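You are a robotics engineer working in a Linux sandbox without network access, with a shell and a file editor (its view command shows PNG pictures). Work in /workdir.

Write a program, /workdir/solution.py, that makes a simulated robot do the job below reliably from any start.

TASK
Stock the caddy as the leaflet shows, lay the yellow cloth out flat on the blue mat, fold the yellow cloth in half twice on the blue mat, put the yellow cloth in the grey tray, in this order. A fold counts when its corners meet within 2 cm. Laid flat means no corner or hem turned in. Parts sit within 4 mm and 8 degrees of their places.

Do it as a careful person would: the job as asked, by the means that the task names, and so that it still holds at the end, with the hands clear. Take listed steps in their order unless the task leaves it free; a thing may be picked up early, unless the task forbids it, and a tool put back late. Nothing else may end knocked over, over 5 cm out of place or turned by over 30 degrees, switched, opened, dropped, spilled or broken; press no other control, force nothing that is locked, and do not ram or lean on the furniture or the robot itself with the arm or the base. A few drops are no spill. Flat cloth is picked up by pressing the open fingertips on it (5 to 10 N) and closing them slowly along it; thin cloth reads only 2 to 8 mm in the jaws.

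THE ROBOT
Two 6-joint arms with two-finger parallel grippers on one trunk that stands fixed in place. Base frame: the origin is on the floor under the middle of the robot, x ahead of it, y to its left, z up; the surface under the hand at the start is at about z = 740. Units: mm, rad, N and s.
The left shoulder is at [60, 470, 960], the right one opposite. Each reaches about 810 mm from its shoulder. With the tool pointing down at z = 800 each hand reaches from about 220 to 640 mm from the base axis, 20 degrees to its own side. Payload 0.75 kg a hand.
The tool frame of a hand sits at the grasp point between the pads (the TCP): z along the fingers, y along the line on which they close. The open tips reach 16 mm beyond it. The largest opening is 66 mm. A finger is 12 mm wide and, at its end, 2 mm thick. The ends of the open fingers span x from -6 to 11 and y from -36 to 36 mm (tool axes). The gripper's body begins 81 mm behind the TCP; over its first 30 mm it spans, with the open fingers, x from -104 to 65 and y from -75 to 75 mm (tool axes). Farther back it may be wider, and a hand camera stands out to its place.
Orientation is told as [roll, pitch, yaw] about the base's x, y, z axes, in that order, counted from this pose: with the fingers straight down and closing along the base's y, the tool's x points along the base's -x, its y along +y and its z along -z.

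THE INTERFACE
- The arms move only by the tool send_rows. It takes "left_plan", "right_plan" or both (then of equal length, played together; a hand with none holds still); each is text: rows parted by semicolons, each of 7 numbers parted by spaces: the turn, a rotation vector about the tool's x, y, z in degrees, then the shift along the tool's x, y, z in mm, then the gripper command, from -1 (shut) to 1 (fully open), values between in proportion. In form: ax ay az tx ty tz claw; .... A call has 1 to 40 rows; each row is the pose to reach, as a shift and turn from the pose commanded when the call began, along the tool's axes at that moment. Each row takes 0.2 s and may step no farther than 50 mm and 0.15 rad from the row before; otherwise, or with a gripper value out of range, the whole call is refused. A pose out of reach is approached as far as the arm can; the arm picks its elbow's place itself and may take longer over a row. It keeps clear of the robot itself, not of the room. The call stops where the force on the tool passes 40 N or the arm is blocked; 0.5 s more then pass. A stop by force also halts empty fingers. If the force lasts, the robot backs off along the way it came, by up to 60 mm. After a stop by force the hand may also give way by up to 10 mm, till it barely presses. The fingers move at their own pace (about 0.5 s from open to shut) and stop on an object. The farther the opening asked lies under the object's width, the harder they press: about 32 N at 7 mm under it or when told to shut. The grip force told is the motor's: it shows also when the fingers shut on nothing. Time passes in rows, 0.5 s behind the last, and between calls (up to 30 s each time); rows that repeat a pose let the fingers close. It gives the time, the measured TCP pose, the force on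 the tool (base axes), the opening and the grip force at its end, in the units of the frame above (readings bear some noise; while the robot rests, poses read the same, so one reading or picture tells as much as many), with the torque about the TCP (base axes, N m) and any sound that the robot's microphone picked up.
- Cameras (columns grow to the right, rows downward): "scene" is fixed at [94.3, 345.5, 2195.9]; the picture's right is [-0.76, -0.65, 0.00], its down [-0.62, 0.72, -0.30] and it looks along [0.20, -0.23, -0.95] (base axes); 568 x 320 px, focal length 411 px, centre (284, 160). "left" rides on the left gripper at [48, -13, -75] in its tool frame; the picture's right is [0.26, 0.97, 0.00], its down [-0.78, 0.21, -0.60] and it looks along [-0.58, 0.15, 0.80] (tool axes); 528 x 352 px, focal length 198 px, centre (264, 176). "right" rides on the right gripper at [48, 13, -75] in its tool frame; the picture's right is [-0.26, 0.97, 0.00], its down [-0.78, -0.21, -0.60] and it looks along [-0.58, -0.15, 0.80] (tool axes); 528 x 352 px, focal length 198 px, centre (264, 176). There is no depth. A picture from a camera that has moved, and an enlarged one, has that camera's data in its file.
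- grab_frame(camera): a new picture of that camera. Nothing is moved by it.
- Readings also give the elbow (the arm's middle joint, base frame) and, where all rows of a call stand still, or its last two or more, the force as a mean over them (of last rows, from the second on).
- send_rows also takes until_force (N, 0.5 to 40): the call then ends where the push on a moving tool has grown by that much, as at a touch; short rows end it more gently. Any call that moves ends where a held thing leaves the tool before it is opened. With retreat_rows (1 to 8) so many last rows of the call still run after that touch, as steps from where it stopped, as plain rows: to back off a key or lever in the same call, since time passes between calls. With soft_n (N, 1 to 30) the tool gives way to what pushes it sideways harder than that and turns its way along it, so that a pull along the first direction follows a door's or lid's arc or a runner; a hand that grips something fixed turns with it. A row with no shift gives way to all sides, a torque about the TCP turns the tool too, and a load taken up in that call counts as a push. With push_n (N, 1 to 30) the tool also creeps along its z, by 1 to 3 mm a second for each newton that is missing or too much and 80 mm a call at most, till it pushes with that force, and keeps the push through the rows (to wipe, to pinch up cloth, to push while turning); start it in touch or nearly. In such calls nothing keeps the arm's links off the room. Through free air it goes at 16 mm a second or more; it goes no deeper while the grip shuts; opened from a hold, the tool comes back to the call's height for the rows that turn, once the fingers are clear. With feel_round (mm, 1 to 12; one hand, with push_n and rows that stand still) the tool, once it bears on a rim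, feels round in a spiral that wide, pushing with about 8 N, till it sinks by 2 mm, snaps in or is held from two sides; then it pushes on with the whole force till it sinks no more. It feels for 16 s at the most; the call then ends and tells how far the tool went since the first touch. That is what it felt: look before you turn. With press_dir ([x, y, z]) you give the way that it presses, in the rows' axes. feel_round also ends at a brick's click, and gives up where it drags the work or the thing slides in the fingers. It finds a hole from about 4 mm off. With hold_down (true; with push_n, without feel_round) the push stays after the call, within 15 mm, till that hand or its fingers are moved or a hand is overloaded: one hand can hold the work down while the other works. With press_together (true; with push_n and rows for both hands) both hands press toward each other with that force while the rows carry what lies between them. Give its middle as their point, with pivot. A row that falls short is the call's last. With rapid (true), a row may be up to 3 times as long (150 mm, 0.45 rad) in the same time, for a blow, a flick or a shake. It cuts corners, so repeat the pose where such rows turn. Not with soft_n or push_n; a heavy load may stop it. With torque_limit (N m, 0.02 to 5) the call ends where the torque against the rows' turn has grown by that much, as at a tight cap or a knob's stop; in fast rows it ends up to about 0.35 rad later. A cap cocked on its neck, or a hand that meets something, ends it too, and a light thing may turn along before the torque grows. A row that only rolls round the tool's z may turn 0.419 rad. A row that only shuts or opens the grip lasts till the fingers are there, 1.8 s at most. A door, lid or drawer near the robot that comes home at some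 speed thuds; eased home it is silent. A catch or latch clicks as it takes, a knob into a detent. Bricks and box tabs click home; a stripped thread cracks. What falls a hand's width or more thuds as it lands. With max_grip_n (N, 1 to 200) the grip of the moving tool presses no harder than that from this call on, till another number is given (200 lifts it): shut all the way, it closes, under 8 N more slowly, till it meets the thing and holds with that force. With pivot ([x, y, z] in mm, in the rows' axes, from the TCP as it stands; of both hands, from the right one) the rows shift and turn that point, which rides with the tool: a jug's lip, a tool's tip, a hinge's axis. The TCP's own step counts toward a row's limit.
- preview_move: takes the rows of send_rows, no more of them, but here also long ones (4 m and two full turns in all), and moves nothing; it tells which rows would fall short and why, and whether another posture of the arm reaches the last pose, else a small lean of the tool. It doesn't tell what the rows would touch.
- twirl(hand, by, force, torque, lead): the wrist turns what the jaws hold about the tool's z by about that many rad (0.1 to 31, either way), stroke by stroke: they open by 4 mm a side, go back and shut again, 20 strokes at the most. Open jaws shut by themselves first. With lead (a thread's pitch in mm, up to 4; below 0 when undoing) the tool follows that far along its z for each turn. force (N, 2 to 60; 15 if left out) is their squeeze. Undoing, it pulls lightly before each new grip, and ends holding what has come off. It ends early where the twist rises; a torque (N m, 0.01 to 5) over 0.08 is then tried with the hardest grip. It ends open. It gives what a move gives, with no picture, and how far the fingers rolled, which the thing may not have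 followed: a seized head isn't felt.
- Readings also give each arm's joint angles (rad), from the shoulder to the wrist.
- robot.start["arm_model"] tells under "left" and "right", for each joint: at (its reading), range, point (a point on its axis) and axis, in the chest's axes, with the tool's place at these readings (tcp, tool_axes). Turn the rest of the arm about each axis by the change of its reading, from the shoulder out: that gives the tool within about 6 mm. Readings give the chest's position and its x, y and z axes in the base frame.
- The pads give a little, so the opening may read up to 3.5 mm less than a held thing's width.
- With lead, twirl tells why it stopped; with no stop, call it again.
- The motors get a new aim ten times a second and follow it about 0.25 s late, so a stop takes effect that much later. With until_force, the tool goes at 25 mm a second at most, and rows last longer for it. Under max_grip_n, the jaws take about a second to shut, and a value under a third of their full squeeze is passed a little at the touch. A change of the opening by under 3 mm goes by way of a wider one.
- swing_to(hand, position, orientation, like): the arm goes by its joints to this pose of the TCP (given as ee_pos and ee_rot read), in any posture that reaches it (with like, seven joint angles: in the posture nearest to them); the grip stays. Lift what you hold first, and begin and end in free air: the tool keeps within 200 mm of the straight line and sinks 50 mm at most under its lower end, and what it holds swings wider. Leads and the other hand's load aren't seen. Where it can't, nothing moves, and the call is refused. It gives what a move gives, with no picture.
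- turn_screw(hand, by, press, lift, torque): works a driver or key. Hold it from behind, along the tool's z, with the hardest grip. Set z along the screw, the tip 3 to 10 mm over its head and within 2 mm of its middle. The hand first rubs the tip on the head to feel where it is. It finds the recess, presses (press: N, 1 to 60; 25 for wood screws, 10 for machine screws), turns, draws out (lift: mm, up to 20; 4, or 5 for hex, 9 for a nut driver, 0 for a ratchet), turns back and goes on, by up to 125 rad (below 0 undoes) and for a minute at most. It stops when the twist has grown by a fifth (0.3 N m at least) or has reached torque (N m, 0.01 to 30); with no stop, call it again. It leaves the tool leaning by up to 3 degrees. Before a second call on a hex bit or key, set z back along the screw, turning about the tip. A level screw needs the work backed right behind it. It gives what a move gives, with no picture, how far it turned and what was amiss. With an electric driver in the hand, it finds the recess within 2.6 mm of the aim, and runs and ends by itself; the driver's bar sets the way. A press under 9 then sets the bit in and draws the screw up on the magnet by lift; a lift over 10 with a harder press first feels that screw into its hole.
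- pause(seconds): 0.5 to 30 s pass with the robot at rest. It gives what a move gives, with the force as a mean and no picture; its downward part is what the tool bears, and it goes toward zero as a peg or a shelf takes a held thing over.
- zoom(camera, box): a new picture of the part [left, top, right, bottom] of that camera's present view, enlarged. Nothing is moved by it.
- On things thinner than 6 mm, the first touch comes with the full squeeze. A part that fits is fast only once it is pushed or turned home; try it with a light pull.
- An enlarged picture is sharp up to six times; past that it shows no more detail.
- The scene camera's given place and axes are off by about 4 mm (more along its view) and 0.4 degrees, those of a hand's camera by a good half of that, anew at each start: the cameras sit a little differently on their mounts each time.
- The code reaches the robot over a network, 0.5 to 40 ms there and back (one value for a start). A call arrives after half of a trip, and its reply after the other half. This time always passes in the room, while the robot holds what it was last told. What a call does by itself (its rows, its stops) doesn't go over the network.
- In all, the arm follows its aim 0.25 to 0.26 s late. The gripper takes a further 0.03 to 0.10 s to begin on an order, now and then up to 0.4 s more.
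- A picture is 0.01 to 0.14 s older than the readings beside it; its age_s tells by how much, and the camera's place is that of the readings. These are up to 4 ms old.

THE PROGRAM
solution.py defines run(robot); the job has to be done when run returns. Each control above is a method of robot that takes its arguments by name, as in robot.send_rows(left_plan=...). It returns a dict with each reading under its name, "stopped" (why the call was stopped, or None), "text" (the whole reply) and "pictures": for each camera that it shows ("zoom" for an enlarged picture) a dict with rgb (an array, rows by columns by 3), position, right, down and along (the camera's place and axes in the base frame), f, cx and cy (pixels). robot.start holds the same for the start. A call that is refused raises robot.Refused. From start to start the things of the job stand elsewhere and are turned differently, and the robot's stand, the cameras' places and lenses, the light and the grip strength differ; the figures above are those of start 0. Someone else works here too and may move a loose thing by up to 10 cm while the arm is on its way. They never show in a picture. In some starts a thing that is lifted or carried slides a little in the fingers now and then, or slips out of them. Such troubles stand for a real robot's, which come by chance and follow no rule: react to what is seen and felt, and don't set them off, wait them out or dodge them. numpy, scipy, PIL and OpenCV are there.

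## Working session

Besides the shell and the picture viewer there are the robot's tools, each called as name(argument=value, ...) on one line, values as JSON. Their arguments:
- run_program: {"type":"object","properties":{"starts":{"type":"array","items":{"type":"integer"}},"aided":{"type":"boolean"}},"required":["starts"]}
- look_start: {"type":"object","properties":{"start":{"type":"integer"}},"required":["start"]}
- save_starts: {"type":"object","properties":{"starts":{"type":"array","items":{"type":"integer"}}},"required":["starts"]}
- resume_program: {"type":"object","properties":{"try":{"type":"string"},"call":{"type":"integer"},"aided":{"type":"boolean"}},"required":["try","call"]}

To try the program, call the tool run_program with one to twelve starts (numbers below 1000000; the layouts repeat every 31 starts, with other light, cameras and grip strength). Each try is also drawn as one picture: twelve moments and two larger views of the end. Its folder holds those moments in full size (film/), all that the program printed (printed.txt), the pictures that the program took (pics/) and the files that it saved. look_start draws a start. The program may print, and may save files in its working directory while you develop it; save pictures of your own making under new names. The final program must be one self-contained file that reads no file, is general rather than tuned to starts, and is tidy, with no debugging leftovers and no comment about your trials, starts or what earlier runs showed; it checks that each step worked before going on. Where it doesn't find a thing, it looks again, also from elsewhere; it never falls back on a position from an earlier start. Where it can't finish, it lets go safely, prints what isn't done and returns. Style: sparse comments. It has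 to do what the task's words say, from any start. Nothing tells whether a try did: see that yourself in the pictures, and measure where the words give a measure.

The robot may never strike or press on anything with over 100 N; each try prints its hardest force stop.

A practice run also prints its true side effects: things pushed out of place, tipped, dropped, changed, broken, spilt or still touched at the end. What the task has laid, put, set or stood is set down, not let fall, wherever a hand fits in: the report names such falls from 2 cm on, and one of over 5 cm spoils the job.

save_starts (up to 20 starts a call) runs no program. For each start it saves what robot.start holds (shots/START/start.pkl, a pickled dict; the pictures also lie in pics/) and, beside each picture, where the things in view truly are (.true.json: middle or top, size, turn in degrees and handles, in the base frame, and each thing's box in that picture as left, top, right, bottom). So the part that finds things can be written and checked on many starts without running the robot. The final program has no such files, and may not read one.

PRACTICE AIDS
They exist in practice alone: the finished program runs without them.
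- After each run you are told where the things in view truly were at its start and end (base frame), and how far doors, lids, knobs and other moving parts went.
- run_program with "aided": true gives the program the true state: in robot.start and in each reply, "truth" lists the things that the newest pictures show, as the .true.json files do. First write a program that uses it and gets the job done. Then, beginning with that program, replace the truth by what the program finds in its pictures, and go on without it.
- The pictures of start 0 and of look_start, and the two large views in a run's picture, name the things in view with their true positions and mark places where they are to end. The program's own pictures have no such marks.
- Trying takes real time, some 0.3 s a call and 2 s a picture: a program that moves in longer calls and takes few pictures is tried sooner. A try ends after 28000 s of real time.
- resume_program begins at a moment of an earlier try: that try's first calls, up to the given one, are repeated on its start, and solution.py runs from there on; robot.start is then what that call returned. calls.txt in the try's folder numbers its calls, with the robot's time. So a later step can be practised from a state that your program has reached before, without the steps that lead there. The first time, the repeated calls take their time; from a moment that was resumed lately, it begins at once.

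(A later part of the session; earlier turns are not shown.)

View /workdir/v/a.png

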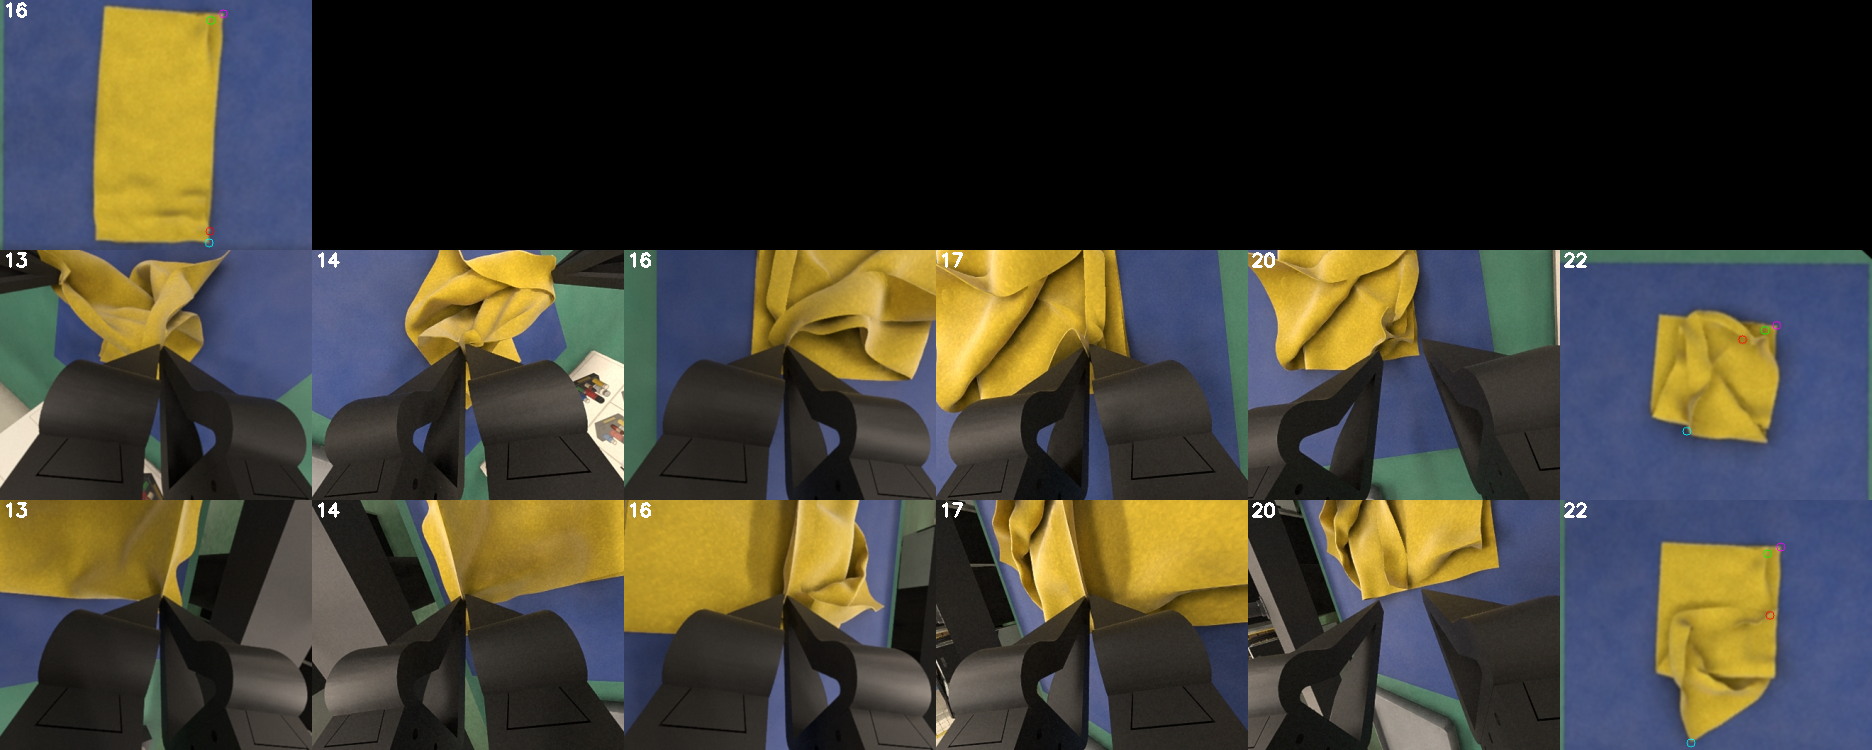

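```bash
cd /workdir && wc -l src/*.py && cat build.sh && cat src/core.py
```

```text
   458 src/cloth.py
   386 src/core.py
    27 src/core0.py
    20 src/exp1.py
     8 src/exp10.py
     9 src/exp11.py
    36 src/exp12.py
    16 src/exp13.py
    18 src/exp2.py
     6 src/exp3.py
    17 src/exp4.py
    16 src/exp5.py
    10 src/exp6.py
    45 src/exp7.py
    23 src/exp8.py
    33 src/exp9.py
    33 src/expl.py
   114 src/fold.py
   113 src/job.py
    79 src/logger.py
   212 src/stock.py
   523 src/vision.py
  2202 total
#!/bin/bash
cd /workdir; cat src/core.py src/vision.py src/job.py src/stock.py src/cloth.py src/fold.py src/logger.py src/$1.py > solution.py; python3 -m py_compile solution.py; date
"""Stock the cleaning caddy, then spread, fold and tray the yellow cloth."""
import functools
import itertools
import re

import cv2
import numpy as np
from scipy.spatial import cKDTree
from scipy.spatial.transform import Rotation

HANDS = ('left', 'right')
UP = np.array([0., 0., 1.])
TABLE = 740.
MAT_TOP = TABLE + 2
OPEN = 66.
TIP = 16.


class Failed(Exception):
    pass


# ---------------------------------------------------------------- geometry

def norm(v):
    return np.linalg.norm(v, axis=-1)


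def unit(v):
    v = np.asarray(v, float)
    return v / (norm(v)[..., None] + 1e-12)


def at(xy, z):
    return np.array([xy[0], xy[1], z], float)


def heading(v):
    return np.arctan2(v[1], v[0])


def toward(angle):
    return np.array([np.cos(angle), np.sin(angle)])


def perp(v):
    return np.array([-v[1], v[0]])


def wrap(angle, period=2 * np.pi):
    return (angle + period / 2) % period - period / 2


def rot(x, y=None, z=None):
    return cv2.Rodrigues(np.array(x if y is None else [x, y, z], float))[0]


def rotvec(R):
    return Rotation.from_matrix(R).as_rotvec()


def pose(p=(0, 0, 0), R=np.eye(3)):
    T = np.eye(4)
    T[:3, :3], T[:3, 3] = R, p
    return T


def nudge(x):
    return pose(x[:3], rot(x[3:6]))


def inv(T):
    return pose(-T[:3, :3].T @ T[:3, 3], T[:3, :3].T)


def apply(T, X):
    return np.asarray(X, float) @ T[:3, :3].T + T[:3, 3]


def shifted(T, d):
    return pose(T[:3, 3] + d, T[:3, :3])


def drawn_back(T, distance):
    return shifted(T, -distance * T[:3, 2])


def blend(A, B, t):
    turn = rotvec(A[:3, :3].T @ B[:3, :3])
    return pose(A[:3, 3] + t * (B[:3, 3] - A[:3, 3]), A[:3, :3] @ rot(t * turn))


def resampled(poses, count):
    places = np.arange(1, count) * (len(poses) - 1) / count
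    return [blend(poses[int(t)], poses[int(t) + 1], t % 1) for t in places] + poses[-1:]


def leaning(p, yaw, lean):
    """Tool at p, its jaws closing level and across yaw, its fingers leaning toward yaw."""
    return pose(p, rot(0, 0, yaw) @ rot(0, -lean, 0) @ DOWN)


def tips(T):
    return T[:3, 3] + TIP * T[:3, 2]


def camera_pose(picture):
    axes = np.array([picture['right'], picture['down'], picture['along']]).T
    return pose(picture['position'], Rotation.from_matrix(axes).as_matrix())


# ---------------------------------------------------------------- arms

UPPER = np.array([59.55, 0., 300.])
FORE = 300.
WRIST = 199.8
FLANGE = np.array([[0., 0., 1.], [0., 1., 0.], [-1., 0., 0.]])
DOWN = np.diag([-1., 1., -1.])
REACH = 590.
STIFFNESS = np.array([43., 265., 227., 78., 37., 10.])
FRICTION = np.array([.002, .011, .008, .001, .003, .001])


def block(low, high, counts):
    """Points through a solid between two rectangles, each given as (z, x0, x1, y0, y1)."""
    u, v, w = (g.ravel() for g in np.meshgrid(*[np.linspace(0, 1, n) for n in counts]))
    z, x0, x1, y0, y1 = np.outer(low, 1 - w) + np.outer(high, w)
    return np.c_[x0 + u * (x1 - x0), y0 + v * (y1 - y0), z]


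@functools.lru_cache(None)
def hand_shape(side, gap):
    """Convex pieces of a hand in its tool frame; the first two are the fingers' ends."""
    g, cam = gap / 2, -13 if side == 'left' else 13
    end = block((TIP, -6, 6, g, g + 2), (-45, -29, 29, g + 5, g + 27), (4, 2, 7))
    root = block((-45, -29, 29, g + 5, g + 27), (-72, -24, 24, g + 5, g + 28), (4, 2, 3))
    return [end, end * [1, -1, 1], root, root * [1, -1, 1],
            block((-72, -22, 22, -75, 75), (-97, -22, 22, -75, 75), (4, 11, 2)),
            block((-73, 22, 66, cam - 11, cam + 11), (-96, 22, 66, cam - 11, cam + 11), (4, 3, 2)),
            block((-103, -105, -28, -24, 24), (-148, -105, -28, -24, 24), (6, 4, 3)),
            block((-97, -30, 30, -28, 28), (-225, -30, 30, -32, 32), (3, 3, 6))]


class Arm:
    """Kinematics of one arm, as its motors read it and as it truly stands."""

    def __init__(self, side, model, chest):
        self.side = side
        self.shoulder = np.array(model['point'][1]) + np.round(chest)
        self.limits = np.delete(np.array(model['range']), 2, 0)
        self.error = np.zeros(21)
        self.mount = None
        self.read = self.aim = self.goal = None
        self.gap = self.opening = OPEN
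        self.way = np.zeros(6)
        self.trim = np.zeros(6)

    def elbow(self, q):
        return self.shoulder + rot(0, 0, q[0]) @ rot(0, q[1], 0) @ UPPER

    def forward(self, q):
        R = rot(0, 0, q[0]) @ rot(0, q[1], 0)
        p = self.shoulder + R @ UPPER
        R = R @ rot(0, q[2] - np.pi / 2, 0) @ rot(q[3], 0, 0)
        p = p + R[:, 0] * FORE
        R = R @ rot(0, q[4], 0) @ rot(q[5], 0, 0)
        return pose(p + R[:, 0] * WRIST, R @ FLANGE)

    def joints(self, T):
        w = T[:3, 3] - WRIST * T[:3, 2] - self.shoulder
        upper = norm(UPPER)
        d = np.clip(norm(w), 50, upper + FORE - 1)
        slope = np.arctan2(norm(w[:2]), w[2])
        a = slope - np.arccos((upper ** 2 + d * d - FORE ** 2) / (2 * upper * d))
        b = slope + np.arccos((FORE ** 2 + d * d - upper ** 2) / (2 * FORE * d))
        a -= np.arctan2(UPPER[0], UPPER[2])
        M = (rot(0, 0, heading(w)) @ rot(0, b - np.pi / 2, 0)).T @ T[:3, :3] @ FLANGE.T
        return np.array([heading(w), a, b - a, np.arctan2(M[1, 0], -M[2, 0]),
                         np.arccos(np.clip(M[0, 0], -1, 1)), np.arctan2(M[0, 1], M[0, 2])])

    def reaches(self, T, spare=0.):
        q = self.joints(T)
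        return (norm(T[:3, 3] - WRIST * T[:3, 2] - self.shoulder) < REACH + 3 - spare
                and q[4] > .15 and abs(q[3]) < 1.9
                and (q > self.limits[:, 0] + .15).all() and (q < self.limits[:, 1] - .15).all())

    def true_pose(self, q, error=None):
        e = self.error if error is None else error
        base = pose(self.shoulder) @ nudge(e[6:12]) @ pose(-self.shoulder)
        bend = e[12:15] * np.sin([q[1] + .2, q[1] + q[2], q[1] + q[2] + q[4]])
        return base @ self.forward(q + e[:6] + [0, bend[0], bend[1], 0, bend[2], 0])

    def camera_on_tool(self, error=None):
        e = self.error if error is None else error
        return self.mount @ nudge(e[15:21])

    def joints_for(self, T):
        guess = T
        for _ in range(4):
            q = self.joints(guess)
            guess = self.forward(q) @ inv(self.true_pose(q)) @ T
        return self.joints(guess)

    @property
    def q(self):
        return self.joints(self.read)

    @property
    def tool(self):
        return self.true_pose(self.q)

    def shape(self, T, gap, links=4):
        """Convex pieces of the hand and of so many links behind it, in the base frame."""
        q = self.joints(T)
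        pieces = [apply(T, piece) for piece in hand_shape(self.side, round(gap))]
        chain = [T[:3, 3] - WRIST * T[:3, 2], self.elbow(q),
                 self.shoulder + rot(0, 0, q[0]) @ rot(0, q[1], 0) @ (UPPER * UP),
                 self.shoulder, at(self.shoulder, TABLE + 60)]
        for a, b, r in zip(chain, chain[1:], (32, 45, 35, 75)[:links]):
            along, across = unit(b - a), at(perp(toward(q[0])), 0)
            frame = pose(a, np.c_[np.cross(across, along), across, along])
            pieces.append(apply(frame, block((-20, -r, r, -r - 14, r + 14),
                                             (norm(b - a) + 20, -r, r, -r - 14, r + 14), (2, 3, 7))))
        return pieces

    def lead(self, q, way):
        """How far the motors must aim past q to beat gravity and friction."""
        out = np.sin(q[1] + .2)
        sag = np.array([0, -.007 - .016 * out, -.008 * np.sin(q[1] + q[2]), 0, 0, 0])
        return sag + way * FRICTION * [1, .5 + out, 1, 1, 1, 1] + self.trim

    def bend_for(self, q, force):
        """How far the motors must aim past q for the fingertips to press down with this force."""
        rise = np.array([tips(self.forward(q + d))[2] for d in np.eye(6) * 1e-3]) - tips(self.forward(q))[2]
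        return -force * rise / STIFFNESS

    @property
    def grips(self):
        return self.gap > self.opening + .5

    def bearing(self, p):
        return heading(np.asarray(p)[:2] - self.shoulder[:2])

    def pointing(self, p, yaw=None, lean=0., length=WRIST):
        """Tool at p, fingers down, leaning outward by at least `lean` and as far as reach needs."""
        b = self.bearing(p)
        R = rot(0, 0, b if yaw is None else yaw) @ DOWN
        axis = at(-perp(toward(b)), 0)
        while lean < 1.2 and norm(p - length * (rot(lean * axis) @ R)[:, 2] - self.shoulder) > REACH:
            lean += .01
        return pose(p, rot(lean * axis) @ R)

    def tips_at(self, p, yaw=None, lean=0.):
        """As pointing, for the point between the fingertips."""
        T = self.pointing(p, yaw, lean, WRIST + TIP)
        return shifted(T, -TIP * T[:3, 2])

    def route(self, A, B):
        """A straight way from A to B on which the wrist stays within its range."""
        qa, qb = self.joints(A), self.joints(B)
        n = int(max(norm(B[:3, 3] - A[:3, 3]) / 40, abs(qb - qa).max() / .22)) + 1
        return [self.within_reach(pose(blend(A, B, t)[:3, 3], self.forward(qa + t * (qb - qa))[:3, :3]))
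                for t in np.arange(1, n) / n] + [B]

    def within_reach(self, T):
        w = T[:3, 3] - WRIST * T[:3, 2] - self.shoulder
        return shifted(T, -unit(w * [1, 1, 0]) * max(0, norm(w) - REACH))


class Body:
    """The robot's controls in terms of true tool poses."""

    def __init__(self, robot):
        self.robot = robot
        start = robot.start
        self.arms = {h: Arm(h, start['arm_model'][h], start['chest position']) for h in HANDS}
        self.left, self.right = self.arms['left'], self.arms['right']
        self.take(start)
        for arm in self.arms.values():
            arm.aim = arm.goal = arm.read
            arm.mount = inv(arm.read) @ camera_pose(start['pictures'][arm.side])

    def take(self, reply):
        self.reply = reply
        for h, arm in self.arms.items():
            R = Rotation.from_euler('xyz', reply[h + '_ee_rot']).as_matrix() @ DOWN
            arm.read = pose(reply[h + '_ee_pos'], R)
            arm.gap = reply[h + '_finger_gap']
            arm.force = np.array(reply.get(h + '_mean force', reply[h + '_contact_force']))

    def swing(self, arm, T):
        q = arm.joints_for(T)
        arm.way = np.sign(q - arm.q)
        arm.trim[:] = 0
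        aim = arm.forward(q + arm.lead(q, arm.way))
        sign = -1 if arm.side == 'left' else 1
        self.take(self.robot.swing_to(
            hand=arm.side, position=aim[:3, 3].tolist(),
            orientation=Rotation.from_matrix(aim[:3, :3] @ DOWN).as_euler('xyz').tolist(),
            like=np.insert(q * [sign, 1, 1, sign, 1, sign], 2, 0).tolist()))
        arm.aim, arm.goal = aim, T

    def play(self, rows):
        """rows: for each arm a list of (aimed pose, opening). True if all of them ran."""
        gripping = [arm for arm in rows if arm.grips and rows[arm][-1][1] <= arm.opening]
        while all(rows.values()):
            rows, plans = self.within_limits(rows), {}
            for arm, steps in rows.items():
                lines = []
                for T, opening in steps[:40]:
                    D = inv(arm.aim) @ T
                    numbers = [*np.degrees(rotvec(D[:3, :3])), *D[:3, 3], 2 * opening / OPEN - 1]
                    lines.append(' '.join('%.3f' % v for v in numbers))
                plans[arm.side + '_plan'] = '; '.join(lines)
            self.take(self.robot.send_rows(**plans))
            slip = re.search(r'row (\d+).*left the tool', self.reply['stopped'] or '')
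            done = int(slip[1]) if slip else 40
            for arm, steps in rows.items():
                arm.aim, arm.opening = steps[:done][-1]
            if self.reply['stopped'] or 'out of reach' in self.reply['text']:
                for arm in rows:
                    arm.aim = arm.read
                if not (slip and all(arm.grips for arm in gripping)):
                    for arm in rows:
                        arm.goal = arm.tool
                    return False
            rows = {arm: steps[done:] for arm, steps in rows.items()}
        return True

    def follow(self, paths, speed=150., opening=None, rest=0):
        """Lead the arms together through their lists of poses."""
        count = max(len(path) for path in paths.values())
        paths = {arm: resampled([arm.goal, *path], count) for arm, path in paths.items()}
        rows = {arm: [] for arm in paths}
        last = {arm: (arm.goal, arm.q) for arm in paths}
        for k in range(count):
            moves = [inv(last[arm][0]) @ path[k] for arm, path in paths.items()]
            n = max(max(norm(D[:3, 3]) / (.2 * speed), norm(rotvec(D[:3, :3])) / .12) for D in moves)
            n = max(1, int(np.ceil(n)))
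            for arm, path in paths.items():
                begin, before = last[arm]
                for i in range(1, n + 1):
                    q = arm.joints_for(blend(begin, path[k], i / n))
                    arm.way = np.clip(arm.way + (q - before) / .003, -1, 1)
                    rows[arm].append(arm.forward(q + arm.lead(q, arm.way)))
                    before = q
                last[arm] = path[k], before
        for arm, aims in rows.items():
            arm.goal = paths[arm][-1]
            rows[arm] = [(T, arm.opening if opening is None else opening) for T in aims + aims[-1:] * rest]
        return self.play(rows)

    @staticmethod
    def within_limits(rows):
        fine = {arm: [(arm.aim, arm.opening)] for arm in rows}
        for row in zip(*rows.values()):
            steps = [inv(fine[arm][-1][0]) @ T for arm, (T, _) in zip(rows, row)]
            n = 1 + int(max(max(norm(D[:3, 3]) / 49, norm(rotvec(D[:3, :3])) / .145) for D in steps))
            for arm, (T, opening) in zip(rows, row):
                begin = fine[arm][-1][0]
                fine[arm] += [(blend(begin, T, i / n), opening) for i in range(1, n + 1)]
        return {arm: steps[1:] for arm, steps in fine.items()}

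    def move(self, arm, *poses, **options):
        return self.follow({arm: poses}, **options)

    def correct(self, *arms, share=1.):
        """From now on, make up for what these arms, free in the air, miss their goals by."""
        for arm in arms:
            arm.trim = np.clip(arm.trim + share * (arm.joints_for(arm.goal) - arm.q), -.04, .04)

    def jaws(self, arms, opening, steps=1, sink=0.):
        """Open or shut in even steps; rows that also move the hand keep an even pace."""
        shares = np.arange(1, steps + 1) / steps
        return self.play({arm: [(shifted(arm.aim, -sink * t * UP), arm.opening + t * (opening - arm.opening))
                                for t in [*shares, 1]] for arm in arms})

    def press(self, slides, stages):
        """At their goals, bear down through these stages of (force, opening), a row each, sliding by so much."""
        rows = {arm: [] for arm in slides}
        for arm, slide in slides.items():
            for (force, opening), t in zip(stages, np.linspace(0, 1, len(stages))):
                q = arm.joints_for(shifted(arm.goal, t * slide))
                rows[arm].append((arm.forward(q + arm.lead(q, arm.way) + arm.bend_for(q, force)), opening))
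            arm.goal = shifted(arm.goal, slide)
        return self.play({arm: steps + steps[-1:] for arm, steps in rows.items()})
```

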